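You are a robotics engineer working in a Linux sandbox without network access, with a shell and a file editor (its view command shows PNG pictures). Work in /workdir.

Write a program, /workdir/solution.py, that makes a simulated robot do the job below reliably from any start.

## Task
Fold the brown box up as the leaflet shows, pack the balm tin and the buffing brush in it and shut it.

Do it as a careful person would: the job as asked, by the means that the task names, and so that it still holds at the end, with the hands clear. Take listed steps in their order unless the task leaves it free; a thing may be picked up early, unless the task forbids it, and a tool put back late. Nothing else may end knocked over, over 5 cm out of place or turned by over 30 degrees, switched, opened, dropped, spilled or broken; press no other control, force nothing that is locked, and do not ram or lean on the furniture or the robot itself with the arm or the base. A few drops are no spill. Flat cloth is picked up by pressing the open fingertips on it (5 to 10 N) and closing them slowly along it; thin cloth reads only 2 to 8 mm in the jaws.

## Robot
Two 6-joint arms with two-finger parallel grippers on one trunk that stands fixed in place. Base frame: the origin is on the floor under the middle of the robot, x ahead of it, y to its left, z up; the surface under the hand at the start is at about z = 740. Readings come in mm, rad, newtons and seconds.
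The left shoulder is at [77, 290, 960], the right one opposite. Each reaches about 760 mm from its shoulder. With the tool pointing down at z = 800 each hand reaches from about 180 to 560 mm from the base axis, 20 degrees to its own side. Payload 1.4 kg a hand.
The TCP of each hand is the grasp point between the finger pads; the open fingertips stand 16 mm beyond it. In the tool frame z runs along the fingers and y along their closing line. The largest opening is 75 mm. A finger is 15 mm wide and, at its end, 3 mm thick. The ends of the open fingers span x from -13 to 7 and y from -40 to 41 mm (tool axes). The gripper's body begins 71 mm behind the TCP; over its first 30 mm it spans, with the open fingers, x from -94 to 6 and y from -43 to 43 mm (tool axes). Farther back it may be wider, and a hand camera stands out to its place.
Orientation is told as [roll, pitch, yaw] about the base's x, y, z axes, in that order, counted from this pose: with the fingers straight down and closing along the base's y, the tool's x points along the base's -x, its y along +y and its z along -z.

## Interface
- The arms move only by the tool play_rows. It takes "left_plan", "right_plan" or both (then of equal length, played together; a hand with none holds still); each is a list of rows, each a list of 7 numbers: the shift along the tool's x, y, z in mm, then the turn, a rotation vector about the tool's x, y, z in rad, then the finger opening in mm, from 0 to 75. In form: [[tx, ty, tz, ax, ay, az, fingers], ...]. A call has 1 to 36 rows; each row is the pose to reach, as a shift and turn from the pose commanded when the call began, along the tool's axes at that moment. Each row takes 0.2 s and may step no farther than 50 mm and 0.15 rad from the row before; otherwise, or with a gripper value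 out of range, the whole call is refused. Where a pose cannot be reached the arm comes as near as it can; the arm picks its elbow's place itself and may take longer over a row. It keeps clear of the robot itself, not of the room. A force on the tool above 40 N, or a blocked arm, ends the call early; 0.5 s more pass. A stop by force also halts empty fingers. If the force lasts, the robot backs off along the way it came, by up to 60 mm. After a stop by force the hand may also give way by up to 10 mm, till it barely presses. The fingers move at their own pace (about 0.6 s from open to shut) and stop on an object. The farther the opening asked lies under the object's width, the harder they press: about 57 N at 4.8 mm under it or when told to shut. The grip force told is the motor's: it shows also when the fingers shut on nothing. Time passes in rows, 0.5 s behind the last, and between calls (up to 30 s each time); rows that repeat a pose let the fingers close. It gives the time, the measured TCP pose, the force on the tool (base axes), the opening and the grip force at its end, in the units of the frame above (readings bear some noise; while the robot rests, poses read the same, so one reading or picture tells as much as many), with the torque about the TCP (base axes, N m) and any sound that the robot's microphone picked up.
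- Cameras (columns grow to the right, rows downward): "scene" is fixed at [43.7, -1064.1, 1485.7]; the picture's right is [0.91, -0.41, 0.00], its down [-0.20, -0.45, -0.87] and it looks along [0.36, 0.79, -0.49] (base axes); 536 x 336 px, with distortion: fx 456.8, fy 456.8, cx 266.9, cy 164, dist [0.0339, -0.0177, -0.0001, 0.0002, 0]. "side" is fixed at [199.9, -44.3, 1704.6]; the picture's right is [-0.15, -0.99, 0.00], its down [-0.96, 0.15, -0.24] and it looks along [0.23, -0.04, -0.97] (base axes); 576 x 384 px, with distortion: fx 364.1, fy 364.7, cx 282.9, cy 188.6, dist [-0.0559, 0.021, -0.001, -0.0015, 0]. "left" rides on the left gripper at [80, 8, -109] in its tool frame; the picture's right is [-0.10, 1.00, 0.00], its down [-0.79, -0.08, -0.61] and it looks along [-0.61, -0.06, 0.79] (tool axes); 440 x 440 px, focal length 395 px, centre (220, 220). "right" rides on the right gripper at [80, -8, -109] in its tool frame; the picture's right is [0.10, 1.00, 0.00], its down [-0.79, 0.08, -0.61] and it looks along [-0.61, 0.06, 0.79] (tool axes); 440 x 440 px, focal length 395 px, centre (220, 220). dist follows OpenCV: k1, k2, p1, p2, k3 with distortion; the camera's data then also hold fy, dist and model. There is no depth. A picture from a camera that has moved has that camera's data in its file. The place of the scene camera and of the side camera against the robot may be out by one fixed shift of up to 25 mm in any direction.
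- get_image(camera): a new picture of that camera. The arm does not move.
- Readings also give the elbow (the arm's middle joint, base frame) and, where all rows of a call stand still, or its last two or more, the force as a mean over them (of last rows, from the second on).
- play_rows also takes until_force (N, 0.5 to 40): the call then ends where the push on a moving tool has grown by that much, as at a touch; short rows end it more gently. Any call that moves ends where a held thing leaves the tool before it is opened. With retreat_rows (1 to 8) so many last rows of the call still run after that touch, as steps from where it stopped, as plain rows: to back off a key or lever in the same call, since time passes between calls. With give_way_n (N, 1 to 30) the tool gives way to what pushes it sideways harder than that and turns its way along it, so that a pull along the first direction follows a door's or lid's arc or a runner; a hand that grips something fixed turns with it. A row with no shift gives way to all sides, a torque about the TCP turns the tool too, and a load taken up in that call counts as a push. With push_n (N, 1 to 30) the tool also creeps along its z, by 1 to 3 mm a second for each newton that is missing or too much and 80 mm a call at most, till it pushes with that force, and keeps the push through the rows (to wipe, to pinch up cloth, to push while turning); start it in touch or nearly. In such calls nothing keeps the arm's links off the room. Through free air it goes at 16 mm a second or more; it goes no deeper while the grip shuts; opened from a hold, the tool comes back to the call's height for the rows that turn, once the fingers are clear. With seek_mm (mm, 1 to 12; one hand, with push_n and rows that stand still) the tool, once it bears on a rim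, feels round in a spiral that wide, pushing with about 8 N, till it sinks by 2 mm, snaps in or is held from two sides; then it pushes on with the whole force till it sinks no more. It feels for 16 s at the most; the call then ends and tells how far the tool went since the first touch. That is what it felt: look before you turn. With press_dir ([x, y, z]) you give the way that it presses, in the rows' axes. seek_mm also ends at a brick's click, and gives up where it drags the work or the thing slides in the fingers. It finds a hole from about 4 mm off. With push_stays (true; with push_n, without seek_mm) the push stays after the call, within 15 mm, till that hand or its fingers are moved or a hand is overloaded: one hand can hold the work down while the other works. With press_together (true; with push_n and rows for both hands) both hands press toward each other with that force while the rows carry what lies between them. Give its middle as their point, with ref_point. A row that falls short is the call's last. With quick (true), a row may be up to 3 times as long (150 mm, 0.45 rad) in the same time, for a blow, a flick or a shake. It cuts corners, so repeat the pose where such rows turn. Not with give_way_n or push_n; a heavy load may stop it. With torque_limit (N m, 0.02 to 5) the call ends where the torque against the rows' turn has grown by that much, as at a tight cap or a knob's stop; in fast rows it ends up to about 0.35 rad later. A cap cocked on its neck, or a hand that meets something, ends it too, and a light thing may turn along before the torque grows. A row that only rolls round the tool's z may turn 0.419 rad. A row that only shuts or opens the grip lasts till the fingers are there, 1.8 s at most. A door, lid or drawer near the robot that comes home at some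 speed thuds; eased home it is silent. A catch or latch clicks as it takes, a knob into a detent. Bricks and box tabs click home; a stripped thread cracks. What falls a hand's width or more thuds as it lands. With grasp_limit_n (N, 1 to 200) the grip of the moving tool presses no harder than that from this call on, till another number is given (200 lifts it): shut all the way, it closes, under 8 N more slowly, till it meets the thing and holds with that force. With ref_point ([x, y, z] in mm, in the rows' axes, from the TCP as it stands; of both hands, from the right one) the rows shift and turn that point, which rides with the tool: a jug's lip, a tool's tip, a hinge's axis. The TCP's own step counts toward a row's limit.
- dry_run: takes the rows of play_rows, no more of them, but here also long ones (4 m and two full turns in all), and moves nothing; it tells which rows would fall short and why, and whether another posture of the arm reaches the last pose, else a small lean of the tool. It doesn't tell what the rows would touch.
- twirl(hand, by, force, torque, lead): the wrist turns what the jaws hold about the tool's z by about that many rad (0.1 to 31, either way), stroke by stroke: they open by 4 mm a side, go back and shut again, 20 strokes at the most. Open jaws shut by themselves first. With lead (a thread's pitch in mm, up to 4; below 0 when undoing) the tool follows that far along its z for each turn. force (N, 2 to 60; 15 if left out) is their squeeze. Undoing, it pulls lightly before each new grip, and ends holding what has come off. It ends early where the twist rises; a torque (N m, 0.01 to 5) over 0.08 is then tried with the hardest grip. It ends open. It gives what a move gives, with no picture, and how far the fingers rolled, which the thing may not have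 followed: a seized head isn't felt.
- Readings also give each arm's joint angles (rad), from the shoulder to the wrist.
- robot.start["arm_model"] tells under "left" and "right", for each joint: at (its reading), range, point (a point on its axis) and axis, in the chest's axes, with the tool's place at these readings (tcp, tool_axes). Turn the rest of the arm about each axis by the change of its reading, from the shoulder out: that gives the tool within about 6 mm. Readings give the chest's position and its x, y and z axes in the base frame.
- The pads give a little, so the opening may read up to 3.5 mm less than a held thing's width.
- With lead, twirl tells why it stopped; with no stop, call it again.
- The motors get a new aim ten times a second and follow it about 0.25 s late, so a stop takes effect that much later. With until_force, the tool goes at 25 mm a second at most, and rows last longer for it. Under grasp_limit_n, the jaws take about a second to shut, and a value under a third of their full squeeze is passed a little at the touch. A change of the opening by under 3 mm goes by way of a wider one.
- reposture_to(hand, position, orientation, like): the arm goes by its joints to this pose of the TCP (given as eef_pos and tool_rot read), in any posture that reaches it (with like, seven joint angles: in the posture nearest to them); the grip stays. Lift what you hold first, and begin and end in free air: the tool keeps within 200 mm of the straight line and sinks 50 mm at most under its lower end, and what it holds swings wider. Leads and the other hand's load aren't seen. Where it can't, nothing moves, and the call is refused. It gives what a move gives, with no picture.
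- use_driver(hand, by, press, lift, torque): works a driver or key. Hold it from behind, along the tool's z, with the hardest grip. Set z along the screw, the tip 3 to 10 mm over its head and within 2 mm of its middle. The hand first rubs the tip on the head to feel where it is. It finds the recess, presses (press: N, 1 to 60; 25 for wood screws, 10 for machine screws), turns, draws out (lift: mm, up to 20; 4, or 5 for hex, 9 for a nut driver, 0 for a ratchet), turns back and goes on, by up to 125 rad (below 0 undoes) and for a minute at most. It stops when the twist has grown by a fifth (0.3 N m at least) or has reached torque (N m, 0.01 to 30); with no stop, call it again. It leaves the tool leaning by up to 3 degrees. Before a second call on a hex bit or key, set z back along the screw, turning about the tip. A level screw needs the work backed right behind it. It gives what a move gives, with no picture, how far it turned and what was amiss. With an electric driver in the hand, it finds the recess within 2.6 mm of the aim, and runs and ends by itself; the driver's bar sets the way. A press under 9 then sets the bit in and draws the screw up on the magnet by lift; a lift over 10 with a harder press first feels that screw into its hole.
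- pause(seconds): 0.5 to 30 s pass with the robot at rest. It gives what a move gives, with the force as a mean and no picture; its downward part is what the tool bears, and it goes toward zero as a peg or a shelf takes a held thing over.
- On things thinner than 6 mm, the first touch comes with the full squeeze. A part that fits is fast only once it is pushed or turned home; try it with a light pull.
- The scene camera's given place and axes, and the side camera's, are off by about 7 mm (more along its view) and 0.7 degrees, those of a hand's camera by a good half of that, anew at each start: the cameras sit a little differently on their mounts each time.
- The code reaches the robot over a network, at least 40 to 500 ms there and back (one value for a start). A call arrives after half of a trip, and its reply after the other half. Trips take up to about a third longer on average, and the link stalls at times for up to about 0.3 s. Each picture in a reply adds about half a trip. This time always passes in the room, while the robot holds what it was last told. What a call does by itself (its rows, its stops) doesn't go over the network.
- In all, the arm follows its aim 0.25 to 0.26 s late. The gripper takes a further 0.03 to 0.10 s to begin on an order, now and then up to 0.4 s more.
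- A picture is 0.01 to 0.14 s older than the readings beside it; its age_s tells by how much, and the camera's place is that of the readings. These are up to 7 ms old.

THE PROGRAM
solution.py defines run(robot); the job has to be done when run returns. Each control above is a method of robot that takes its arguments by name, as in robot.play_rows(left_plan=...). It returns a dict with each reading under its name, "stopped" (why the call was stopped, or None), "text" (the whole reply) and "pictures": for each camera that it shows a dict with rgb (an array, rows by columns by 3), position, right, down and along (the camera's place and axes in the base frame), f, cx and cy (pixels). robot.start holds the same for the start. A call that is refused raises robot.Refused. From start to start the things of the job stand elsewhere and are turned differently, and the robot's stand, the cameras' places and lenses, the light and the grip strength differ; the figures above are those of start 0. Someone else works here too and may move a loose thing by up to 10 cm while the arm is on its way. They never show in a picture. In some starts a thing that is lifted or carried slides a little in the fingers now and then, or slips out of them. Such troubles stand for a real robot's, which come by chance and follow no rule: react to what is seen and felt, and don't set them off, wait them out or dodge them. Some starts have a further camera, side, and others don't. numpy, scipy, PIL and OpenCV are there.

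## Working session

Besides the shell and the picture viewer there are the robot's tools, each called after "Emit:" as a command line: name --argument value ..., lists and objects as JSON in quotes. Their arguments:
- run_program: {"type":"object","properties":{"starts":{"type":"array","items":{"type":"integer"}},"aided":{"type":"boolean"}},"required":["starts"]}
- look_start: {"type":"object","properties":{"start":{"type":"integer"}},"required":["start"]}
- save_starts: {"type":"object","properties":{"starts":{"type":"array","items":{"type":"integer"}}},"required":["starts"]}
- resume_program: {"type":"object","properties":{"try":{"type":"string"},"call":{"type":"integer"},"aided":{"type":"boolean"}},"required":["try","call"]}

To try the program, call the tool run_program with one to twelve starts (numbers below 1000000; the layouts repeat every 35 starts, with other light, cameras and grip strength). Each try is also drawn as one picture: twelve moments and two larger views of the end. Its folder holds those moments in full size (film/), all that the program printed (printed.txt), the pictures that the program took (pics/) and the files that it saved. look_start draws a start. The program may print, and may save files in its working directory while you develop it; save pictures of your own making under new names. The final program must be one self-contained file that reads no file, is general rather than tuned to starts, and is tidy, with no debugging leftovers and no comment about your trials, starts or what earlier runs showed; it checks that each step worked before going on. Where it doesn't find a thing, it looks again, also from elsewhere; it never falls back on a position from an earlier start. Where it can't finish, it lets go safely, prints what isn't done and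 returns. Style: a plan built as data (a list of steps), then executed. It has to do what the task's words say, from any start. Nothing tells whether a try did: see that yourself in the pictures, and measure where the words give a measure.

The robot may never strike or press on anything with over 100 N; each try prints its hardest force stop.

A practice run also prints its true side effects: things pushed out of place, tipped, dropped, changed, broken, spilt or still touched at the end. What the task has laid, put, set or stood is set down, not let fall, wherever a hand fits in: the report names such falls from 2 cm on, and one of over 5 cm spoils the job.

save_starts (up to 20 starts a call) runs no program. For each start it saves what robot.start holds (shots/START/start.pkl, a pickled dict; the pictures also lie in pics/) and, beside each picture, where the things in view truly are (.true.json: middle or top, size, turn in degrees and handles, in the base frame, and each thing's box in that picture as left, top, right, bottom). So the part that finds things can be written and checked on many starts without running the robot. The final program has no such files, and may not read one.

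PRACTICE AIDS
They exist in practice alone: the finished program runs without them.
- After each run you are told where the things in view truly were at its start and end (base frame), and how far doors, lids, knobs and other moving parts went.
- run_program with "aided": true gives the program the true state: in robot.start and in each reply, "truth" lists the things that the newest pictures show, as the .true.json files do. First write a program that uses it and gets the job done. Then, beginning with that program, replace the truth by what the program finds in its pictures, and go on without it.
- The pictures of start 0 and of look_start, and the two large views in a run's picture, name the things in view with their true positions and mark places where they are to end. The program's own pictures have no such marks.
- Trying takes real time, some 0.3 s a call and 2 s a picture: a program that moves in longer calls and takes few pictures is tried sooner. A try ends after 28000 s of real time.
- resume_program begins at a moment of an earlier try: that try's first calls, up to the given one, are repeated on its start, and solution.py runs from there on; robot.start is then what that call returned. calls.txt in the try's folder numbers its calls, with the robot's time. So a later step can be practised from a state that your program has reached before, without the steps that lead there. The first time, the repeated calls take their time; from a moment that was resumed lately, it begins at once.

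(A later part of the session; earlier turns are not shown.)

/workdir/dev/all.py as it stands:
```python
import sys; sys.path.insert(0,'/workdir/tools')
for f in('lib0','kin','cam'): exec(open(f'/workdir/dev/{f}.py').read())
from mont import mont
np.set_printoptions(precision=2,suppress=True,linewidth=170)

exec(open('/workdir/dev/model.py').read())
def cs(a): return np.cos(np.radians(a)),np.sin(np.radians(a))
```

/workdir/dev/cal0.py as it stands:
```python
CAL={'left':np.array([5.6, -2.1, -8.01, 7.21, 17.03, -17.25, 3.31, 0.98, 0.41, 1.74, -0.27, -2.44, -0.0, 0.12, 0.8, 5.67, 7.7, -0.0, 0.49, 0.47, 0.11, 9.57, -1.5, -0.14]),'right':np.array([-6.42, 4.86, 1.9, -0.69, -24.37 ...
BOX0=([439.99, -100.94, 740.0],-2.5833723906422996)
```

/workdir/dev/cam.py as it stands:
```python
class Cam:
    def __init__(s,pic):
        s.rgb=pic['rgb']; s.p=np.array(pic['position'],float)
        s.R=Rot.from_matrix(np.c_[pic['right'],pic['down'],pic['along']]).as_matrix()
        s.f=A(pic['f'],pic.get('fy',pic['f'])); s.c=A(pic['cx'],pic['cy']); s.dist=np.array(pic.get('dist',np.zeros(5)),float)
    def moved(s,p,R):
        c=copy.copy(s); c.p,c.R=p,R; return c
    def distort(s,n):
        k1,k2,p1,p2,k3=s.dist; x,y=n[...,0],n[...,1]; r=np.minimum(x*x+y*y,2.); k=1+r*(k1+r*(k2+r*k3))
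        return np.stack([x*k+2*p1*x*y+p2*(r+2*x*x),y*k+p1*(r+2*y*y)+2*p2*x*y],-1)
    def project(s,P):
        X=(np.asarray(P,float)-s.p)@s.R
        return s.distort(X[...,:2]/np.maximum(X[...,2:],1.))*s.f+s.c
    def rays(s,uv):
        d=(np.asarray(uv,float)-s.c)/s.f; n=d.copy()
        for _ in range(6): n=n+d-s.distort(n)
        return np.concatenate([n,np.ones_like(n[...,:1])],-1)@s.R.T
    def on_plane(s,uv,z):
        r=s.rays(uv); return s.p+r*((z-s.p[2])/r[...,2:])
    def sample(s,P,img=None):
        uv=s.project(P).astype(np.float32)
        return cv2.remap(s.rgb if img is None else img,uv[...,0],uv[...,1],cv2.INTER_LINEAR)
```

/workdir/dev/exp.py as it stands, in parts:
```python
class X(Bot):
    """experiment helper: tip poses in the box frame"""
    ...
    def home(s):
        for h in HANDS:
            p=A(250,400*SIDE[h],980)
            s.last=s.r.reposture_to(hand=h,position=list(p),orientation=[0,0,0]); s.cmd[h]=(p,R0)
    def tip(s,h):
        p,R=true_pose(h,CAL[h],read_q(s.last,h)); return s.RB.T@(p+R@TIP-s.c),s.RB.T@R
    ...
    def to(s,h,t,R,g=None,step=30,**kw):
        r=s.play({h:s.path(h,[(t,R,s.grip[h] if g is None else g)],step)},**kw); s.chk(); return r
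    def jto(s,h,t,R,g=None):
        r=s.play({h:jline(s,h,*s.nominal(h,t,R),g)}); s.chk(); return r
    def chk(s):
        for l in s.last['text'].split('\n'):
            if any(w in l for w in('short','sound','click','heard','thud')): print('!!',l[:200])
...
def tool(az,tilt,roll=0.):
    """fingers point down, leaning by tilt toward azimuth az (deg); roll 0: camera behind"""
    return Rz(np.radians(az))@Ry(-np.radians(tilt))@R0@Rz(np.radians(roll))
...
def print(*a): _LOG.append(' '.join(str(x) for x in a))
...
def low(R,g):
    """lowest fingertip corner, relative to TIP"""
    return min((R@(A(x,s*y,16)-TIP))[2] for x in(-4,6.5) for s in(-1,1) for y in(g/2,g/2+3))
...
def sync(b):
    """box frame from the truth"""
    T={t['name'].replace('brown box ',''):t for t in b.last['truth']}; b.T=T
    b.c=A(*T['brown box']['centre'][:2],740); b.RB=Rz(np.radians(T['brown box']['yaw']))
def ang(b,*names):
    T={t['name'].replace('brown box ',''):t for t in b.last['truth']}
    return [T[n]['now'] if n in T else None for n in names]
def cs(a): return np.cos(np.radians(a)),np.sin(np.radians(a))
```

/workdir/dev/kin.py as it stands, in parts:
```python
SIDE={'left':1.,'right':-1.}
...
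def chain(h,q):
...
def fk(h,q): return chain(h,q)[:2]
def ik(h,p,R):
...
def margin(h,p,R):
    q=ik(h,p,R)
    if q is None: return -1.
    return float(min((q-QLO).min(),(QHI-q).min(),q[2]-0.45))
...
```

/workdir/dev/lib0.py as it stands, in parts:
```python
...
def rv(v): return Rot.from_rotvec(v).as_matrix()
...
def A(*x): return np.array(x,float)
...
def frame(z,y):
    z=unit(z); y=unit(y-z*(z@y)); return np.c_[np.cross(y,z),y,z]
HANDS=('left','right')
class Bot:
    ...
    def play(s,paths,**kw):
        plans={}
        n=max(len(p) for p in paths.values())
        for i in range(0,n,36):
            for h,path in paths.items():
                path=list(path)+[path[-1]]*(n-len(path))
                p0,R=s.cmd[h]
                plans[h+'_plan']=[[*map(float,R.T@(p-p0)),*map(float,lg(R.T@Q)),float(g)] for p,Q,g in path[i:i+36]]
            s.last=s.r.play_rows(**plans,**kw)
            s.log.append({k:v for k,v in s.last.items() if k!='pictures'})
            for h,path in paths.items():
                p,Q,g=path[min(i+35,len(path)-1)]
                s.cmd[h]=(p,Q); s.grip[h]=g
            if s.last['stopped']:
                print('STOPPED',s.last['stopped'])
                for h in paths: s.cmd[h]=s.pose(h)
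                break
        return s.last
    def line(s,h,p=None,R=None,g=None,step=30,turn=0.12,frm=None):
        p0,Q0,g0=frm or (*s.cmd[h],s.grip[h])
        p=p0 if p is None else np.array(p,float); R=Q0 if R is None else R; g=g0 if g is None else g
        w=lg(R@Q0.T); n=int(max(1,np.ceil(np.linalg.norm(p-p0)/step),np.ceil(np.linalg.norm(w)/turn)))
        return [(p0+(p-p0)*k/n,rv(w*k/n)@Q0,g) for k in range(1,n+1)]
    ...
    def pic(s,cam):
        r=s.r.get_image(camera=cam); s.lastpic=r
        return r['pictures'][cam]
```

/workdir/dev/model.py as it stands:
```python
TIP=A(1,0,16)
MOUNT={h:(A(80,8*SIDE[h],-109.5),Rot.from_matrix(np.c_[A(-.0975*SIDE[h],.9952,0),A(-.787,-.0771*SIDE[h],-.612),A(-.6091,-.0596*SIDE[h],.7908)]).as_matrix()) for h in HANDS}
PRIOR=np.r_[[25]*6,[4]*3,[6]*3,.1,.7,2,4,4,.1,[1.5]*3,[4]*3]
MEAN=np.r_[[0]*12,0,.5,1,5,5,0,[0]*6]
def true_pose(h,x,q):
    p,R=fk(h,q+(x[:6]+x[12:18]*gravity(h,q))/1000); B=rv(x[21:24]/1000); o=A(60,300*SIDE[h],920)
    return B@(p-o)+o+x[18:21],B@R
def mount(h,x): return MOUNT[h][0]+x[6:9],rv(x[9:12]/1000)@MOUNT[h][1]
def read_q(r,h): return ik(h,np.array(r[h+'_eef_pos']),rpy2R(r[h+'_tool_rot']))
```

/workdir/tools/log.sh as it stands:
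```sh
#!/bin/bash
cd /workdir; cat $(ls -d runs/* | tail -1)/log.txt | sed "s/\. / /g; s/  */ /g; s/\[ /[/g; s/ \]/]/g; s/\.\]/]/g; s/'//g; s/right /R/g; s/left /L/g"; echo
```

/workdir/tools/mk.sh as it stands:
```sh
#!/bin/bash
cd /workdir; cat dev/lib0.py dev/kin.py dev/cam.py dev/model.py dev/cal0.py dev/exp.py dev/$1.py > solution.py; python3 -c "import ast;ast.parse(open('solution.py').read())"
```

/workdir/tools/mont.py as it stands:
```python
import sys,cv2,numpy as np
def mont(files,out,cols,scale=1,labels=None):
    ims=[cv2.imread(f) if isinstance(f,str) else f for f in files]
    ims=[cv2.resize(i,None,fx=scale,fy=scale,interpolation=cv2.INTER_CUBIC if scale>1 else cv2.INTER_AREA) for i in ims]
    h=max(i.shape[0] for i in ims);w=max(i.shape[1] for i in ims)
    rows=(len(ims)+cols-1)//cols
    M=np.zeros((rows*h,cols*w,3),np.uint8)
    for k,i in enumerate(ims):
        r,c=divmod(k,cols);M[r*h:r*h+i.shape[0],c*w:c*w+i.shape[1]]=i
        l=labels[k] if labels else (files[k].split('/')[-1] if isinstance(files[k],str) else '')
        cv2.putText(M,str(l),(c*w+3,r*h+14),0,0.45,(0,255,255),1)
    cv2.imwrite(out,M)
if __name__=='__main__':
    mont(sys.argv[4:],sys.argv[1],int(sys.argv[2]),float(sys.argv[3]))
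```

Emit:
resume_program --try "017_start0" --call 127 --aided true

```text
start 0: the program ran to its end; ended at 943 s after 60 calls; force stops 0; side effects: none; picture: runs/018_start0/film.png
truly, at the start (base frame, mm): brown box middle [440.0, -101.0, 741.0], turned -148.0 degrees; balm tin middle [366.0, 123.0, 752.0], turned 37.0 degrees; brown box inside top [441.0, -103.0, 743.0], turned -148.0 degrees; buffing brush middle [637.0, 54.0, 754.0], turned 19.0 degrees; brown box right side middle [344.0, -161.0, 741.0], turned to 0.0 degrees (shut 90.0, open 0.0); brown box right front ear middle [294.0, -81.0, 741.0], turned to -0.0 degrees (shut 90.0, open 0.0); brown box inner wall middle [364.0, 19.0, 741.0], turned to 0.0 degrees (shut 90.0, open 0.0); brown box wall top middle [377.0, -1.0, 741.0], turned to -0.0 degrees (shut 90.0, open 0.0); brown box right back ear middle [394.0, -240.0, 741.0], turned to 0.0 degrees (shut 90.0, open 0.0); brown box front wall middle [391.0, -22.0, 741.0], turned to -0.0 degrees (shut 90.0, open 0.0); brown box left front ear middle [485.0, 39.0, 741.0], turned to -0.0 degrees (shut 90.0, open 0.0); brown box back wall middle [490.0, -180.0, 741.0], turned to -0.0 degrees (shut 90.0, open 0.0); brown box right lid wing middle [450.0, -312.0, 741.0], turned to 0.0 degrees (shut 90.0, open 0.0); brown box lid middle [536.0, -255.0, 741.0], turned to 0.0 degrees (shut 90.0, open 0.0); brown box left side middle [536.0, -41.0, 741.0], turned to 0.0 degrees (shut 90.0, open 0.0); brown box left back ear middle [585.0, -120.0, 741.0], turned to 0.0 degrees (shut 90.0, open 0.0)
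truly, at the end (base frame, mm): brown box middle [501.0, -87.0, 742.0], turned -152.0 degrees; balm tin middle [366.0, 123.0, 752.0], turned 37.0 degrees; brown box inside top [502.0, -89.0, 743.0], turned -152.0 degrees; buffing brush middle [641.0, 57.0, 754.0], turned 21.0 degrees; brown box right side middle [419.0, -132.0, 763.0], turned to 85.3 degrees (shut 90.0, open 0.0); brown box right front ear middle [373.0, -48.0, 763.0], turned to -1.3 degrees (shut 90.0, open 0.0); brown box right back ear middle [461.0, -214.0, 763.0], turned to -3.5 degrees (shut 90.0, open 0.0); brown box front wall middle [457.0, -5.0, 742.0], turned to 0.8 degrees (shut 90.0, open 0.0); brown box back wall middle [545.0, -169.0, 742.0], turned to -0.1 degrees (shut 90.0, open 0.0); brown box wall top middle [445.0, 17.0, 742.0], turned to 0.6 degrees (shut 90.0, open 0.0); brown box inner wall middle [433.0, 38.0, 743.0], turned to -0.0 degrees (shut 90.0, open 0.0); brown box right lid wing middle [497.0, -298.0, 742.0], turned to 0.0 degrees (shut 90.0, open 0.0); brown box lid middle [587.0, -247.0, 742.0], turned to -0.0 degrees (shut 90.0, open 0.0); brown box left side middle [600.0, -34.0, 742.0], turned to 0.7 degrees (shut 90.0, open 0.0); brown box left front ear middle [555.0, 50.0, 742.0], turned to 1.2 degrees (shut 90.0, open 0.0); brown box left back ear middle [644.0, -115.0, 742.0], turned to 0.7 degrees (shut 90.0, open 0.0)
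truly, parts that move: brown box right side turns from 90 (shut) to 0 (open) degrees: 0 at the start, 0 to 143.1 on the way, 85.3 at the end; brown box right front ear turns from 90 (shut) to 0 (open) degrees: -0 at the start, -14.6 to -0 on the way, -1.3 at the end; brown box inner wall turns from 90 (shut) to 0 (open) degrees: 0 at the start, 0 to 0 on the way, -0 at the end; brown box wall top turns from 90 (shut) to 0 (open) degrees: -0 at the start, -0 to 1.5 on the way, 0.6 at the end; brown box right back ear turns from 90 (shut) to 0 (open) degrees: 0 at the start, -14.9 to 0.1 on the way, -3.5 at the end; brown box front wall turns from 90 (shut) to 0 (open) degrees: -0 at the start, -0.1 to 1.3 on the way, 0.8 at the end; brown box left front ear turns from 90 (shut) to 0 (open) degrees: -0 at the start, -0 to 1.3 on the way, 1.2 at the end; brown box back wall turns from 90 (shut) to 0 (open) degrees: -0 at the start, -1.5 to 0.5 on the way, -0.1 at the end
```

```bash
cd /workdir; tools/log.sh
```

```text
held 5 418.2 M [-0.09 0.18 0] [121.7]
 open [69.2] wait [69.2]
held 10 461.2 M [-0.09 0.18 -0.04] [123.2]
 open [71.0] wait [71.0]
held 30 524.0 M [-0.14 0.18 -0.04] [123.6]
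 open [71.4] wait [71.4]
held 90 648.1 M [-0.11 0.13 0.01] [123.8]
 open [71.6] wait [71.6]
held 0 680.1 M [-0.33 0.84 0.02] [140.4]
 open [77.4] wait [77.4]
held 10 723.8 M [-0.13 0.31 -0.1] [143.1]
 open [85.3] wait [85.3]
held 30 787.3 M [-0.16 0.34 -0.08] [142.7]
 open [85.3] wait [85.3]
wait 850.6 M [0.06 -0.03 0] [85.3]
wait 881.3 M [0.05 -0.01 -0.02] [85.3]
wait 912.0 M [0.02 -0 -0.08] [85.3]
wait 942.7 M [0.04 -0.02 -0.02] [85.3]
```

```bash
cd /workdir; python3 - <<'E'
import re
s=open('dev/lib0.py').read()
s=s.replace("""            if s.last['stopped']:
                print""","""            if hasattr(s,'store'): s.store.append(({h:s.cmd[h] for h in HANDS},{k:v for k,v in s.last.items() if k not in('pictures','truth')}))
            if s.last['stopped']:
                print""")
open('dev/lib0.py','w').write(s)
E
cat > dev/e17.py <<'E'
UP=A(0,0,1)
def main(b,robot):
    b.home(); h='right'; rng=np.random.default_rng(0)
    b.c=A(0,0,740); b.RB=np.eye(3)
    def rep(l,c): print(l,'cmd',c.round(1),'tip',b.tip(h)[0].round(1),'F',np.round(b.last[h+'_contact_force']),'M',b.last[h+'_torque'])
    for xy,R in(((380,-400),tool(0,0,0)),((440,-430),tool(90,25,90))):
        t=A(*xy,0); b.jto(h,t+UP*40,R,0); b.to(h,t+UP*5,R,0,step=8)
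        for d in([0,0,2],[0,0,0],[0,0,-2],[0,0,-4],[0,0,-4],[0,0,-4],[0,0,-6],[5,0,-6],[10,0,-6],[10,0,-6],[0,0,-6],[-10,0,-6],[0,0,-6],[0,10,-6],[0,0,-6],[0,-10,-6],[0,0,-6],[0,0,-4],[0,0,-2],[0,0,0],[0,0,5],[0,0,30]):
            b.to(h,t+A(*d),R,0,step=2.5); rep('',A(*d))
    print(b.last['text'])
E
tools/mk.sh e17
```

```text
(no output)
```

Emit:
run_program --starts '[0]'

```text
start 0: the program ran to its end; ended at 66 s after 50 calls; force stops 0; side effects: none; picture: runs/019_start0/film.png
truly, at the start (base frame, mm): brown box middle [440.0, -101.0, 741.0], turned -148.0 degrees; balm tin middle [366.0, 123.0, 752.0], turned 37.0 degrees; brown box inside top [441.0, -103.0, 743.0], turned -148.0 degrees; buffing brush middle [637.0, 54.0, 754.0], turned 19.0 degrees; brown box right side middle [344.0, -161.0, 741.0], turned to 0.0 degrees (shut 90.0, open 0.0); brown box right front ear middle [294.0, -81.0, 741.0], turned to -0.0 degrees (shut 90.0, open 0.0); brown box inner wall middle [364.0, 19.0, 741.0], turned to 0.0 degrees (shut 90.0, open 0.0); brown box wall top middle [377.0, -1.0, 741.0], turned to -0.0 degrees (shut 90.0, open 0.0); brown box right back ear middle [394.0, -240.0, 741.0], turned to 0.0 degrees (shut 90.0, open 0.0); brown box front wall middle [391.0, -22.0, 741.0], turned to -0.0 degrees (shut 90.0, open 0.0); brown box left front ear middle [485.0, 39.0, 741.0], turned to -0.0 degrees (shut 90.0, open 0.0); brown box back wall middle [490.0, -180.0, 741.0], turned to -0.0 degrees (shut 90.0, open 0.0); brown box right lid wing middle [450.0, -312.0, 741.0], turned to 0.0 degrees (shut 90.0, open 0.0); brown box lid middle [536.0, -255.0, 741.0], turned to 0.0 degrees (shut 90.0, open 0.0); brown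 box left side middle [536.0, -41.0, 741.0], turned to 0.0 degrees (shut 90.0, open 0.0); brown box left back ear middle [585.0, -120.0, 741.0], turned to 0.0 degrees (shut 90.0, open 0.0)
truly, at the end (base frame, mm): brown box middle [440.0, -101.0, 741.0], turned -148.0 degrees; balm tin middle [366.0, 123.0, 752.0], turned 37.0 degrees; brown box inside top [441.0, -103.0, 743.0], turned -148.0 degrees; buffing brush middle [637.0, 54.0, 754.0], turned 19.0 degrees; brown box right lid wing middle [450.0, -312.0, 741.0], turned to 0.0 degrees (shut 90.0, open 0.0); brown box lid flap middle [581.0, -326.0, 741.0], turned to 0.0 degrees (shut 90.0, open 0.0); brown box right back ear middle [394.0, -240.0, 741.0], turned to 0.0 degrees (shut 90.0, open 0.0); brown box lid middle [536.0, -255.0, 741.0], turned to 0.0 degrees (shut 90.0, open 0.0); strap rest middle [380.0, -668.0, 746.0], turned -90.0 degrees; buckle tab middle [380.0, -666.0, 755.0], turned -90.0 degrees; brown box back wall middle [490.0, -180.0, 741.0], turned to -0.0 degrees (shut 90.0, open 0.0); brown box right side middle [344.0, -161.0, 741.0], turned to 0.0 degrees (shut 90.0, open 0.0); brown box left lid wing middle [625.0, -203.0, 741.0], turned to 0.0 degrees (shut 90.0, open 0.0); brown box left back ear middle [585.0, -120.0, 741.0], turned to 0.0 degrees (shut 90.0, open 0.0); face strap middle [630.0, -750.0, 754.0], turned -90.0 degrees; strap rest middle [630.0, -750.0, 746.0], turned -90.0 degrees
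truly, parts that move: brown box right side turns from 90 (shut) to 0 (open) degrees: 0 at the start, 0 to 0 on the way, 0 at the end; brown box right front ear turns from 90 (shut) to 0 (open) degrees: -0 at the start, -0 to -0 on the way, -0 at the end; brown box inner wall turns from 90 (shut) to 0 (open) degrees: 0 at the start, 0 to 0 on the way, 0 at the end; brown box wall top turns from 90 (shut) to 0 (open) degrees: -0 at the start, -0 to -0 on the way, -0 at the end; brown box right back ear turns from 90 (shut) to 0 (open) degrees: 0 at the start, 0 to 0 on the way, 0 at the end; brown box front wall turns from 90 (shut) to 0 (open) degrees: -0 at the start, -0 to -0 on the way, -0 at the end; brown box left front ear turns from 90 (shut) to 0 (open) degrees: -0 at the start, -0 to -0 on the way, -0 at the end; brown box back wall turns from 90 (shut) to 0 (open) degrees: -0 at the start, -0 to -0 on the way, -0 at the end
```

```bash
cd /workdir; cat > /tmp/t.py <<'E'
exec(open('/workdir/dev/all.py').read())
import glob
S=pickle.load(open(sorted(glob.glob('/workdir/runs/*/store.pkl'))[-1],'rb')); h='right'
np.set_printoptions(precision=1,suppress=True,linewidth=170)
for c,r in S:
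    qc=ik(h,*c[h]); q=read_q(r,h); p,R,pts,ax=chain(h,q); F=np.array(r[h+'_contact_force']); M=np.array(r[h+'_torque'])
    tau=np.array([ax[j]@(np.cross(p-pts[j],F)/1000+M) for j in range(6)])
    print(' '.join(f'{x:.1f}' for x in p-c[h][0]),'|',' '.join(f'{x:.0f}' for x in F),'|',' '.join(f'{x:.0f}' for x in (q-qc)*1000),'|',' '.join(f'{x:.2f}' for x in tau))
E
python3 /tmp/t.py
```

```text
-2.3 1.4 2.5 | -4 1 0 | -2 4 -15 32 -12 -13 | -0.08 0.59 1.44 0.98 -0.02 -0.02
0.1 0.8 1.4 | 0 -0 1 | -1 -0 -7 12 -8 -7 | -0.07 -0.39 -0.17 0.11 0.04 -0.05
1.1 0.5 1.5 | 0 0 2 | -0 -2 -6 7 -7 -7 | 0.04 -0.59 -0.31 0.09 -0.03 -0.02
1.3 1.1 0.9 | -2 -0 2 | 0 1 -8 8 -9 -6 | -0.17 -0.17 0.40 0.46 0.09 -0.06
1.4 0.9 2.6 | -0 -1 3 | 1 -4 -7 11 -7 -6 | -0.20 -0.95 -0.46 0.12 0.15 -0.07
1.4 0.7 4.4 | -1 1 8 | 0 -7 -11 19 -7 -6 | 0.11 -2.25 -0.58 0.68 0.02 0.01
1.4 0.7 4.4 | -1 -1 7 | 0 -7 -11 19 -7 -6 | -0.31 -2.09 -0.66 0.54 0.21 -0.07
1.4 0.7 4.4 | -2 1 9 | 0 -7 -11 19 -7 -6 | 0.20 -2.43 -0.62 0.73 -0.04 0.01
0.7 -0.4 5.9 | -1 -0 13 | -3 -12 -10 23 -7 -7 | -0.09 -4.05 -1.68 0.72 0.22 -0.01
-3.4 0.8 5.7 | -3 0 13 | -2 -11 -5 34 -5 -8 | -0.05 -3.81 -0.89 1.17 0.18 -0.06
-7.8 1.0 6.1 | -4 0 12 | -3 -11 -2 47 -2 -9 | -0.17 -3.12 -0.32 1.35 0.22 -0.05
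-7.8 1.0 6.1 | -5 0 12 | -3 -11 -2 47 -2 -9 | -0.29 -2.85 0.17 1.65 0.22 0.00
0.5 -0.3 5.8 | 4 0 14 | -1 -11 -10 24 -1 -4 | 0.33 -5.28 -3.57 -0.26 0.03 0.03
9.0 -0.6 6.1 | 4 1 16 | 4 -15 -11 -5 -2 4 | 0.70 -5.86 -4.07 -0.39 -0.08 0.05
0.7 -0.2 5.7 | -2 0 14 | -2 -12 -8 21 -4 -3 | -0.10 -4.17 -1.42 0.96 0.22 -0.01
1.5 -7.0 6.0 | 3 -3 13 | -2 -10 -12 17 31 -12 | -0.73 -5.06 -3.52 -0.38 0.59 -0.15
0.6 -0.2 5.7 | 0 1 15 | 3 -12 -6 19 8 7 | 0.44 -4.91 -2.25 0.63 -0.02 0.07
0.2 7.6 5.8 | -1 4 12 | 4 -15 -2 24 -30 23 | 1.17 -3.39 -0.93 1.02 -0.48 0.24
0.9 0.4 6.1 | 2 0 12 | -3 -11 -12 26 -11 -1 | 0.13 -4.20 -2.60 0.01 0.03 0.08
0.8 0.2 4.3 | 4 -1 12 | -4 -10 -5 14 -10 -1 | 0.02 -4.46 -3.22 -0.36 0.11 0.01
1.1 0.8 2.4 | 5 -1 7 | -1 -5 -4 7 -8 2 | 0.23 -3.11 -2.89 -0.80 0.01 0.00
1.2 0.8 0.7 | 3 -1 4 | -1 -1 -4 3 -8 2 | 0.01 -1.98 -1.82 -0.50 0.05 -0.03
0.8 0.7 -1.5 | 4 -0 -3 | -1 4 -0 -5 -8 1 | 0.26 -0.03 -1.30 -1.12 -0.18 -0.00
0.5 1.9 -3.2 | 1 -0 -2 | 2 9 0 -7 -7 1 | -0.07 0.55 -0.07 -0.41 -0.04 -0.01
4.9 -5.1 -2.2 | -5 2 1 | 2 -5 5 -35 27 25 | 0.15 0.53 1.51 1.32 0.04 0.12
-2.0 -0.6 2.7 | -2 2 2 | -1 -9 7 5 8 9 | 0.36 -0.16 0.64 0.84 -0.13 0.21
-1.0 -1.1 3.3 | -2 1 2 | -2 -7 -0 8 7 8 | -0.05 -0.42 0.36 0.70 0.01 0.15
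-1.0 -1.2 3.6 | -1 -0 3 | -2 -10 4 5 7 8 | -0.14 -1.03 -0.24 0.42 0.00 0.10
-1.3 -0.9 3.7 | -4 2 5 | -1 -9 3 7 7 8 | 0.32 -0.89 0.86 1.53 -0.18 0.22
-0.9 -0.3 5.2 | -4 2 7 | -2 -8 -4 16 1 8 | 0.18 -1.86 0.47 1.68 -0.25 0.22
-0.9 -0.2 5.2 | -5 2 7 | -2 -8 -3 16 1 9 | 0.24 -1.58 0.70 1.78 -0.23 0.24
-0.9 -0.2 5.2 | -4 0 8 | -3 -6 -7 19 -1 8 | -0.36 -2.32 0.01 1.48 -0.09 0.17
-0.6 -0.0 6.8 | -4 2 7 | -2 -6 -13 27 -2 8 | 0.06 -1.89 0.34 1.56 -0.17 0.16
-4.5 0.1 7.0 | -6 0 8 | -6 -11 0 29 -2 4 | -0.69 -1.81 0.69 1.91 0.06 0.10
-8.8 -0.0 7.0 | -7 1 7 | -7 -7 -3 47 5 -1 | -0.64 -1.37 1.06 2.11 0.09 0.14
-8.8 -0.0 7.0 | -7 0 6 | -7 -7 -3 47 5 -1 | -0.87 -0.84 1.28 2.01 0.22 0.13
-0.3 0.4 6.7 | 6 -6 11 | -3 -4 -15 28 -6 8 | -1.42 -5.85 -4.16 -0.86 -0.13 -0.02
7.7 -0.2 6.8 | 7 -5 12 | -4 -8 -16 1 -26 16 | -0.91 -6.12 -4.42 -0.83 -0.37 0.12
-0.8 0.6 7.0 | -5 -0 8 | -5 -15 4 14 -11 7 | -0.85 -1.96 0.35 1.62 0.10 0.10
-0.3 -7.5 6.7 | 4 -10 13 | -10 -12 -10 16 17 -10 | -3.07 -6.57 -4.41 -0.59 0.53 -0.17
-1.0 0.5 7.1 | -4 1 9 | -3 -14 1 17 -4 9 | -0.13 -2.42 0.14 1.67 -0.19 0.17
-1.4 6.7 6.8 | -5 5 4 | 2 -8 -1 27 -24 21 | 1.26 -0.05 1.70 1.93 -0.50 0.34
-0.7 0.8 6.8 | 4 -7 9 | -7 -9 -4 21 -18 4 | -2.06 -4.82 -3.54 -0.81 0.18 -0.13
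-0.8 1.1 5.2 | 5 -6 8 | -4 -10 2 12 -14 3 | -1.78 -4.31 -3.32 -0.87 0.15 -0.12
-0.7 1.0 3.6 | 6 -6 6 | -4 -8 4 7 -12 4 | -1.43 -3.82 -3.28 -1.14 0.07 -0.13
-0.7 0.8 2.0 | -5 1 2 | -2 -6 5 3 -6 3 | -0.32 0.18 1.24 1.24 0.09 0.08
-0.0 0.2 -1.8 | -2 0 -2 | -2 4 2 -5 -6 4 | -0.14 1.22 0.95 0.23 0.12 -0.00
0.4 -0.4 -3.6 | 1 -0 -2 | -3 11 -5 -4 -5 3 | 0.03 0.73 0.02 -0.48 0.02 -0.03
```

```bash
cd /workdir; cat > /tmp/t.py <<'E'
exec(open('/workdir/dev/all.py').read())
import json
tiles=[]
for i in range(35):
    S=pickle.load(open(f'/workdir/shots/{i}/start.pkl','rb')); c=Cam(S['pictures']['side'])
    xs=np.arange(900,100,-4.); ys=np.arange(600,-700,-4.)
    P=np.stack(np.broadcast_arrays(xs[:,None],ys[None,:],740.),-1)
    im=c.sample(P).copy()
    for s in(1,-1): cv2.circle(im,(int((600-300*s)/4),int((900-60)/4)),120,(255,255,0),1)
    cv2.putText(im,str(i),(3,14),0,.5,(255,255,255),2)
    tiles.append(cv2.resize(im,None,fx=.8,fy=.8,interpolation=cv2.INTER_AREA))
tiles.append(tiles[0]*0)
M=np.vstack([np.hstack(tiles[r*6:r*6+6]) for r in range(6)])
cv2.imwrite('/workdir/v/a.png',M[...,::-1]); print(M.shape)
E
python3 /tmp/t.py
```

```text
(960, 1560, 3)
```

View /workdir/v/a.png

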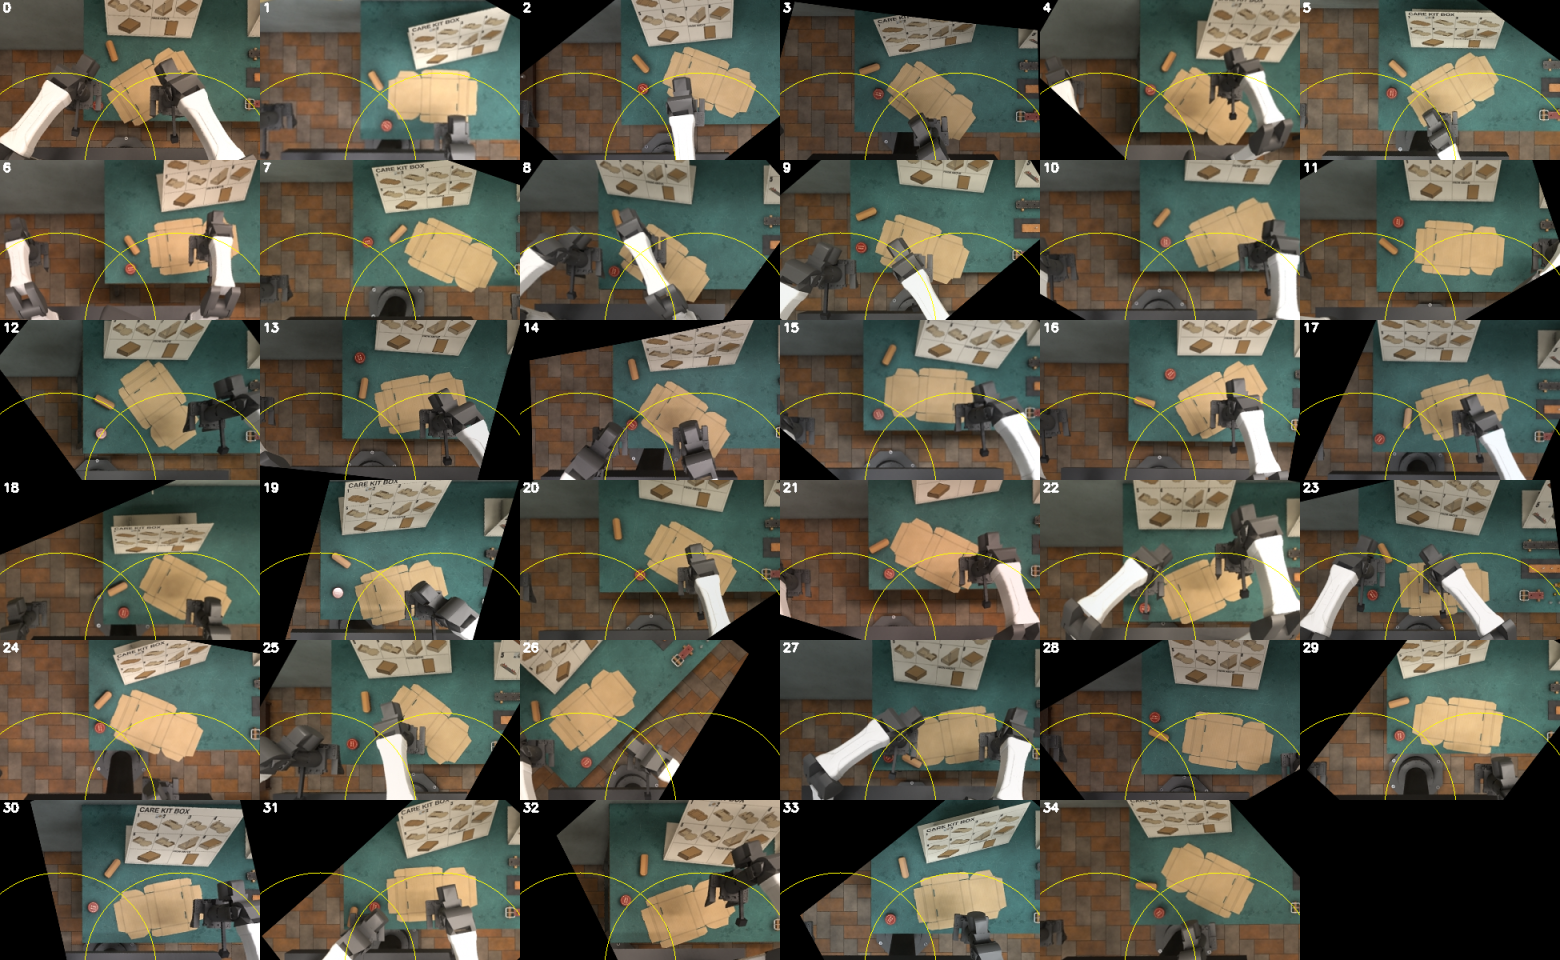

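```bash
cd /workdir; cat > /tmp/t.py <<'E'
exec(open('/workdir/dev/all.py').read())
import json,glob
out={}
for i in range(35):
    S=pickle.load(open(f'/workdir/shots/{i}/start.pkl','rb')); c=Cam(S['pictures']['side'])
    xs=np.arange(100,900,4.); ys=np.arange(-700,600,4.)
    P=np.stack(np.broadcast_arrays(xs[:,None],ys[None,:],740.),-1)
    im=cv2.blur(c.sample(P),(3,3)).astype(float); g=(im[...,1]>1.25*im[...,0]+3)&(im[...,1]>25)
    g=cv2.morphologyEx(g.astype(np.uint8),cv2.MORPH_OPEN,np.ones((3,3)))>0
    xe=xs[np.argmax(g.sum(1)>12)]; yl=ys[len(ys)-1-np.argmax(g.sum(0)[::-1]>12)]
    T={}
    for f in glob.glob(f'/workdir/shots/{i}/pics/*.true.json'):
        d=json.load(open(f)); d=d if isinstance(d,list) else d.get('things',d)
        for t in d: T[t['name']]=t
    b=T['brown box']; t=T['balm tin']['centre']; br=T['buffing brush']
    out[i]=(xe,yl,b['centre'],b['yaw'],t,br['centre'],br['yaw'])
    r=lambda p,s:int(np.hypot(p[0]-60,p[1]-300*s))
    print(i,f'xe {xe:.0f} yl {yl:.0f} box {b["centre"][0]:.0f},{b["centre"][1]:.0f} {b["yaw"]%360:.0f} rL {r(b["centre"],1)} tin {t[0]:.0f},{t[1]:.0f} ({r(t,1)},{r(t,-1)}) brush {br["centre"][0]:.0f},{br["centre"][1]:.0f} {br["yaw"]:.0f} ({r(br["centre"],1)},{r(br["centre"],-1)})')
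pickle.dump(out,open('/workdir/dev/layouts.pkl','wb')); print(T['balm tin'],T['buffing brush'],T['brown box inside'])
E
python3 /tmp/t.py
```

```text
0 xe 304 yl 176 box 440,-101 212 rL 552 tin 366,123 (353,522) brush 637,54 19 (627,676)
1 xe 208 yl 96 box 412,-324 358 rL 716 tin 268,-36 (395,336) brush 490,17 -149 (514,534)
2 xe 280 yl 92 box 524,-291 158 rL 751 tin 473,-17 (520,500) brush 595,-9 -140 (617,609)
3 xe 244 yl 224 box 431,-93 144 rL 540 tin 441,124 (419,570) brush 564,168 -71 (520,687)
4 xe 244 yl 100 box 402,-195 145 rL 601 tin 452,48 (466,524) brush 592,-42 151 (632,591)
5 xe 252 yl 204 box 420,-127 210 rL 558 tin 437,128 (414,570) brush 557,97 -133 (536,636)
6 xe 292 yl 72 box 479,-288 187 rL 722 tin 361,-30 (446,404) brush 479,-36 34 (537,495)
7 xe 272 yl 132 box 473,-292 154 rL 721 tin 518,70 (512,588) brush 557,-80 136 (625,543)
8 xe 260 yl 208 box 398,-85 145 rL 512 tin 328,111 (327,490) brush 579,92 16 (559,650)
9 xe 344 yl 248 box 475,-56 161 rL 546 tin 467,187 (422,634) brush 631,161 -67 (587,733)
10 xe 348 yl 100 box 506,-308 204 rL 754 tin 487,-28 (538,506) brush 607,-11 -39 (629,618)
11 xe 244 yl 216 box 466,-161 176 rL 614 tin 588,85 (570,653) brush 467,132 -129 (440,593)
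12 xe 240 yl 184 box 533,-150 125 rL 652 tin 343,113 (339,500) brush 496,96 -119 (481,588)
13 xe 312 yl 188 box 468,-138 191 rL 598 tin 693,111 (660,754) brush 543,93 -9 (525,622)
14 xe 264 yl 132 box 411,-161 147 rL 579 tin 370,50 (398,467) brush 640,42 13 (634,673)
15 xe 356 yl 184 box 518,-192 356 rL 672 tin 422,124 (402,557) brush 716,70 -27 (695,753)
16 xe 296 yl 156 box 477,-265 211 rL 702 tin 621,-57 (664,611) brush 483,68 76 (482,560)
17 xe 244 yl 232 box 460,-143 196 rL 596 tin 312,211 (267,569) brush 416,74 -7 (421,516)
18 xe 180 yl 80 box 383,-266 152 rL 651 tin 263,-5 (366,358) brush 382,25 -62 (423,457)
19 xe 208 yl 296 box 322,-53 195 rL 439 tin 333,213 (286,581) brush 494,198 55 (445,660)
20 xe 344 yl 204 box 527,-208 150 rL 690 tin 426,-7 (477,468) brush 651,103 7 (622,715)
21 xe 364 yl 156 box 491,-242 334 rL 692 tin 419,46 (439,498) brush 556,95 -61 (536,634)
22 xe 200 yl 184 box 346,-163 203 rL 544 tin 261,89 (291,437) brush 382,73 140 (393,492)
23 xe 244 yl 308 box 363,-75 183 rL 482 tin 330,222 (281,587) brush 536,161 28 (495,662)
24 xe 356 yl 152 box 487,-137 158 rL 610 tin 466,91 (456,563) brush 603,75 -44 (587,659)
25 xe 284 yl 240 box 528,-194 143 rL 680 tin 396,131 (376,546) brush 603,63 -174 (592,653)
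26 xe 184 yl 596 box 507,288 220 rL 447 tin 280,276 (221,616) brush 532,524 -172 (522,949)
27 xe 252 yl 140 box 424,-321 10 rL 719 tin 308,63 (343,439) brush 290,-53 62 (421,337)
28 xe 236 yl 88 box 418,-280 171 rL 681 tin 530,25 (544,571) brush 441,4 -113 (482,487)
29 xe 336 yl 164 box 488,-268 353 rL 711 tin 440,83 (437,539) brush 605,86 -75 (585,667)
30 xe 192 yl 188 box 374,-250 10 rL 633 tin 374,144 (350,543) brush 567,47 -37 (566,614)
31 xe 260 yl 180 box 422,-185 183 rL 605 tin 359,41 (395,453) brush 312,149 -13 (293,514)
32 xe 196 yl 152 box 326,-186 199 rL 554 tin 402,74 (409,506) brush 574,-15 177 (602,587)
33 xe 232 yl 144 box 410,-238 189 rL 641 tin 324,51 (362,439) brush 578,-16 -168 (606,590)
34 xe 284 yl 148 box 495,-293 333 rL 735 tin 361,-4 (427,422) brush 494,59 84 (496,563)
{'name': 'balm tin', 'centre': [361.0, -4.0, 752.0], 'size': [53.0, 53.0, 25.0], 'yaw': 131.0, 'tilt': 0, 'foot_top_z': [740.0, 765.0]} {'name': 'buffing brush', 'centre': [494.0, 59.0, 754.0], 'size': [104.0, 36.0, 29.0], 'yaw': 84.0, 'tilt': 0, 'foot_top_z': [740.0, 769.0]} {'name': 'brown box inside', 'top': [496.0, -291.0, 743.0], 'size': [156.0, 106.0], 'yaw': -27.0}
```

```bash
cd /workdir; cat > dev/exp2.py <<'E'
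UP=A(0,0,1)
STIFF=A(300,330,220,28,17,10); FLEX=A(0,.5,1,5,5,0)/1000
class Y(X):
    def nominal(s,h,t,R,f=None,at=None):
        p,Q=X.nominal(s,h,t,R)
        if f is None: return p,Q
        q=ik(h,p,Q); p,Q,pts,ax=chain(h,q); c=p+Q@TIP+(s.RB@at if at is not None else 0)
        tau=np.einsum('ij,ij->i',ax,np.cross(c-pts,s.RB@f))/1000
        return fk(h,q+tau*(1/STIFF+FLEX))
    def path(s,h,way,step=30,turn=.12):
        out=[];frm=(*s.cmd[h],s.grip[h])
        for t,R,g,*ld in way:
            out+=s.line(h,*s.nominal(h,t,R,*ld),g,step,turn,frm); frm=out[-1]
        return out
    def run(s,h,way,step=30,**kw):
        r=s.play({h:s.path(h,way,step)},**kw); s.chk(); return r
    def F(s,h): return s.RB.T@np.array(s.last[h+'_contact_force'])
    def gap(s,h): return s.last[h+'_finger_gap']
    def box(s):
        T={t['name']:t for t in s.last['truth']}['brown box']
        return np.r_[(s.RB.T@(A(*T['centre'])-s.c))[:2],(T['yaw']-np.degrees(np.arctan2(s.RB[1,0],s.RB[0,0]))+180)%360-180].round(0)
    def land(s,h,t,R,g,press,at=None):
        """returns the aim that presses so"""
        s.run(h,[(t+UP*12,R,g),(t+UP*4,R,g)],step=10)
        e=t+UP*4-s.tip(h)[0]; t=t+e*A(.7,.7,0)
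        s.run(h,[(t+UP*1,R,g)]+[(t,R,g,-UP*press*k,at) for k in(.3,.65,1,1)])
        t=t-UP*np.clip((press-s.F(h)[2])/3,-3,3)
        s.run(h,[(t,R,g,-UP*press,at)])
        return t
def hand_frame(u,phi,pitch,flip):
    c,s=cs(phi); y=c*u+s*UP; z=s*u-c*UP
    z=rv(y*np.radians(pitch))@z
    return frame(z,y*flip),y
def geom(th,L,a,d):
    c,s=cs(th); e=A(L*c+1.5*s+a,L*s-1.5*c-1.5); g=np.sqrt(max(e@e-d*d,1))
    return g,np.degrees(np.arctan2(e[1],e[0])-np.arctan2(d,g))
def run(robot):
    import traceback
    b=Y(robot); b.store=[]
    try: main(b,robot)
    except Exception: print(traceback.format_exc()); builtins.print(traceback.format_exc()[-300:])
    open('log.txt','w').write('\n'.join(_LOG)); pickle.dump(b.store,open('store.pkl','wb'))
def lean(b,h,t,tilt,roll=0,daz=0):
    w=b.c+b.RB@t-A(60,300*SIDE[h],0)
    return b.RB.T@tool(np.degrees(np.arctan2(w[1],w[0]))+daz,tilt,roll)
def hold(b,h,xy,tilt,press=25,roll=0,daz=0):
    t=A(*xy,3); R=lean(b,h,t,tilt,roll,daz); t=t-UP*low(R,0)
    b.jto(h,t+UP*70,R,0); b.land(h,t,R,0,press); print('hold',b.tip(h)[0].round(0),b.F(h).round(0))
def unhold(b,h):
    t,R=b.tip(h); b.run(h,[(t+UP*3,R,b.grip[h]),(t+UP*80,R,b.grip[h])],step=20)
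def fold(b,h,name,H,u,L,pitch,flip,top=155,wait=8,G=10,press=26,th0=0):
    def rep(l):
        t,R=b.tip(h); g=b.gap(h); y=R[:,1]*np.sign(R[:,1]@u); f=lambda p:A((p-H)@u,p[2]).round(0)
        print(l,'in',f(t-y*g/2),'out',f(t+y*g/2),'F',A(b.F(h)@u,b.F(h)[2]).round(0),'G',b.last[h+'_grip_force'],g,'box',b.box(),ang(b,name))
    g=75; phi=-2.6; R,y=hand_frame(u,phi,pitch,flip); a=g-L-3.5
    lift=-low(hand_frame(u,0,pitch,flip)[0],0)
    t=H+UP*(1.5+lift)-a*u+y*g/2
    b.jto(h,t+UP*60,R,g)
    if th0<10:
        t=b.land(h,t,R,g,press); rep('touch'); inner=t-y*g/2
        b.play({h:b.line(h,g=0)*2},grasp_limit_n=G); rep('close')
        a=b.gap(h)-L; inner=inner+u*(g-b.gap(h))/2; way=[]
        for th in np.arange(2.5,41,2.5):
            gg,phi=geom(th,L,a,0); R,y=hand_frame(u,phi,pitch,flip); k=min(1,th/5)
            way.append((inner+y*gg/2+UP*3*cs(phi)[1],R,0,-UP*press-u*2*k,-y*k*gg/2))
        b.run(h,way); rep('rolled')
        b.last=b.r.pause(seconds=4); rep('held')
        t=inner+y*gg/2+UP*4
        b.run(h,[(t+u*4,R,75)]*2,grasp_limit_n=200); rep('let go'); th0=20
    R,y=hand_frame(u,-2,pitch,flip); way=[]
    def P(th,k=1):
        c,s=cs(th); e=c*u+s*UP; n=s*u-c*UP
        o=H+(L*e+1.5*n-UP*11 if th<90 else (L-11)*e+1.5*n)
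        f=-4.6*n-3.5*e*min(1,max(0,(80-th)/40)) if th<90 else -200/(L-11)*n
        return o-y*g/2+UP*lift,R,g,f*k,y*g/2
    t=P(th0)[0]; t[2]=max(t[2],6+lift)
    b.run(h,[(t+u*6+UP*6,R,g),(t+u*5,R,g)],step=8); rep('ready')
    b.run(h,[(t,R,g),(t,)+P(th0,.5)[1:],(t,)+P(th0)[1:]]); rep('push')
    for lo,hi in((th0+5,50),(55,90),(95,125),(130,top)):
        b.run(h,[P(th) for th in np.arange(lo,hi+1,5)]); rep(f'th {hi}')
    b.last=b.r.pause(seconds=wait); rep('held')
    b.run(h,[P(th,(th-85)/70) for th in range(top-10,84,-10)]+[(P(85)[0]+u*8,R,g),(P(85)[0]+u*8+UP*50,R,g)]); rep('off')
E
cat > tools/mk.sh <<'E'
#!/bin/bash
cd /workdir; cat dev/lib0.py dev/kin.py dev/cam.py dev/model.py dev/cal0.py dev/exp.py dev/exp2.py dev/$1.py > solution.py; python3 -c "import ast;ast.parse(open('solution.py').read())"
E
cat > dev/e18.py <<'E'
def best(b,h,H,u,L):
    o=[]
    for pitch in(0,10,-10,20,-20,30,-30,40,-40):
        for flip in(1,-1):
            m=min(margin(h,b.c+b.RB@t-b.RB@R@TIP,b.RB@R) for t,R in((H+u*10,hand_frame(u,-2.6,pitch,flip)[0]),(H+u*5+UP*12,hand_frame(u,23,pitch,flip)[0]),(H-u*75+UP*15,hand_frame(u,-2,pitch,flip)[0]),(H+u*10+UP*60,hand_frame(u,-2,pitch,flip)[0])))
            o.append((min(m,.12)-abs(pitch)*1e-3,pitch,flip))
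    print(h,max(o)); return max(o)[1:]
def main(b,robot):
    b.home(); b.pic('side'); b.last=robot.pause(seconds=.5); sync(b)
    hold(b,'left',(0,-100),25)
    for name,s in(('right side',1),('left side',-1)):
        H=A(91.5*s,20,1.5); u=A(s,0,0); sync(b)
        fold(b,'right',name,H,u,43.5,*best(b,'right',H,u,43.5))
E
tools/mk.sh e18
```

```text
(no output)
```

Emit:
run_program --starts '[0]' --aided true

```text
start 0: the program ran to its end; ended at 58 s after 24 calls; force stops 0; side effects: kit box front is still touched; picture: runs/020_start0/film.png
truly, at the start (base frame, mm): brown box middle [440.0, -101.0, 741.0], turned -148.0 degrees; balm tin middle [366.0, 123.0, 752.0], turned 37.0 degrees; brown box inside top [441.0, -103.0, 743.0], turned -148.0 degrees; buffing brush middle [637.0, 54.0, 754.0], turned 19.0 degrees; brown box right side middle [344.0, -161.0, 741.0], turned to 0.0 degrees (shut 90.0, open 0.0); brown box right front ear middle [294.0, -81.0, 741.0], turned to -0.0 degrees (shut 90.0, open 0.0); brown box inner wall middle [364.0, 19.0, 741.0], turned to 0.0 degrees (shut 90.0, open 0.0); brown box wall top middle [377.0, -1.0, 741.0], turned to -0.0 degrees (shut 90.0, open 0.0); brown box right back ear middle [394.0, -240.0, 741.0], turned to 0.0 degrees (shut 90.0, open 0.0); brown box front wall middle [391.0, -22.0, 741.0], turned to -0.0 degrees (shut 90.0, open 0.0); brown box left front ear middle [485.0, 39.0, 741.0], turned to -0.0 degrees (shut 90.0, open 0.0); brown box back wall middle [490.0, -180.0, 741.0], turned to -0.0 degrees (shut 90.0, open 0.0); brown box right lid wing middle [450.0, -312.0, 741.0], turned to 0.0 degrees (shut 90.0, open 0.0); brown box lid middle [536.0, -255.0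, 741.0], turned to 0.0 degrees (shut 90.0, open 0.0); brown box left side middle [536.0, -41.0, 741.0], turned to 0.0 degrees (shut 90.0, open 0.0); brown box left back ear middle [585.0, -120.0, 741.0], turned to 0.0 degrees (shut 90.0, open 0.0)
truly, at the end (base frame, mm): brown box middle [440.0, -102.0, 741.0], turned -148.0 degrees; balm tin middle [366.0, 123.0, 752.0], turned 37.0 degrees; brown box inside top [441.0, -103.0, 743.0], turned -148.0 degrees; buffing brush middle [637.0, 54.0, 754.0], turned 19.0 degrees; brown box wall top middle [378.0, -1.0, 741.0], turned to 1.0 degrees (shut 90.0, open 0.0); brown box front wall middle [391.0, -22.0, 741.0], turned to -0.2 degrees (shut 90.0, open 0.0); brown box inner wall middle [365.0, 19.0, 742.0], turned to -0.0 degrees (shut 90.0, open 0.0); brown box right side middle [344.0, -162.0, 742.0], turned to 1.3 degrees (shut 90.0, open 0.0); brown box right front ear middle [294.0, -81.0, 742.0], turned to 0.0 degrees (shut 90.0, open 0.0); brown box left front ear middle [486.0, 39.0, 742.0], turned to 0.0 degrees (shut 90.0, open 0.0); brown box right back ear middle [394.0, -240.0, 742.0], turned to 0.0 degrees (shut 90.0, open 0.0); brown box left side middle [536.0, -41.0, 742.0], turned to 0.0 degrees (shut 90.0, open 0.0); brown box back wall middle [490.0, -181.0, 742.0], turned to 0.0 degrees (shut 90.0, open 0.0); brown box right lid wing middle [451.0, -312.0, 742.0], turned to 0.0 degrees (shut 90.0, open 0.0); brown box left back ear middle [585.0, -120.0, 742.0], turned to 0.1 degrees (shut 90.0, open 0.0); brown box lid middle [537.0, -255.0, 742.0], turned to -0.0 degrees (shut 90.0, open 0.0)
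truly, parts that move: brown box right side turns from 90 (shut) to 0 (open) degrees: 0 at the start, 0 to 2.8 on the way, 1.3 at the end; brown box right front ear turns from 90 (shut) to 0 (open) degrees: -0 at the start, -0 to -0 on the way, 0 at the end; brown box inner wall turns from 90 (shut) to 0 (open) degrees: 0 at the start, 0 to 0 on the way, -0 at the end; brown box wall top turns from 90 (shut) to 0 (open) degrees: -0 at the start, -0 to 1 on the way, 1 at the end; brown box right back ear turns from 90 (shut) to 0 (open) degrees: 0 at the start, 0 to 0.1 on the way, 0 at the end; brown box front wall turns from 90 (shut) to 0 (open) degrees: -0 at the start, -0.2 to -0 on the way, -0.2 at the end; brown box left front ear turns from 90 (shut) to 0 (open) degrees: -0 at the start, -0 to -0 on the way, 0 at the end; brown box back wall turns from 90 (shut) to 0 (open) degrees: -0 at the start, -0 to 0.1 on the way, 0 at the end
on.py", line 209, in nominal
    p,Q=X.nominal(s,h,t,R)
        ~~~~~~~~~^^^^^^^^^
  File "solution.py", line 147, in nominal
    if q is None: raise ValueError(f'unreachable {h} {t}')
                  ^^^^^^^^^^^^^^^^^^^^^^^^^^^^^^^^^^^^^^^^
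ValueError: unreachable right [-100.96   20.     61.3 ]
```

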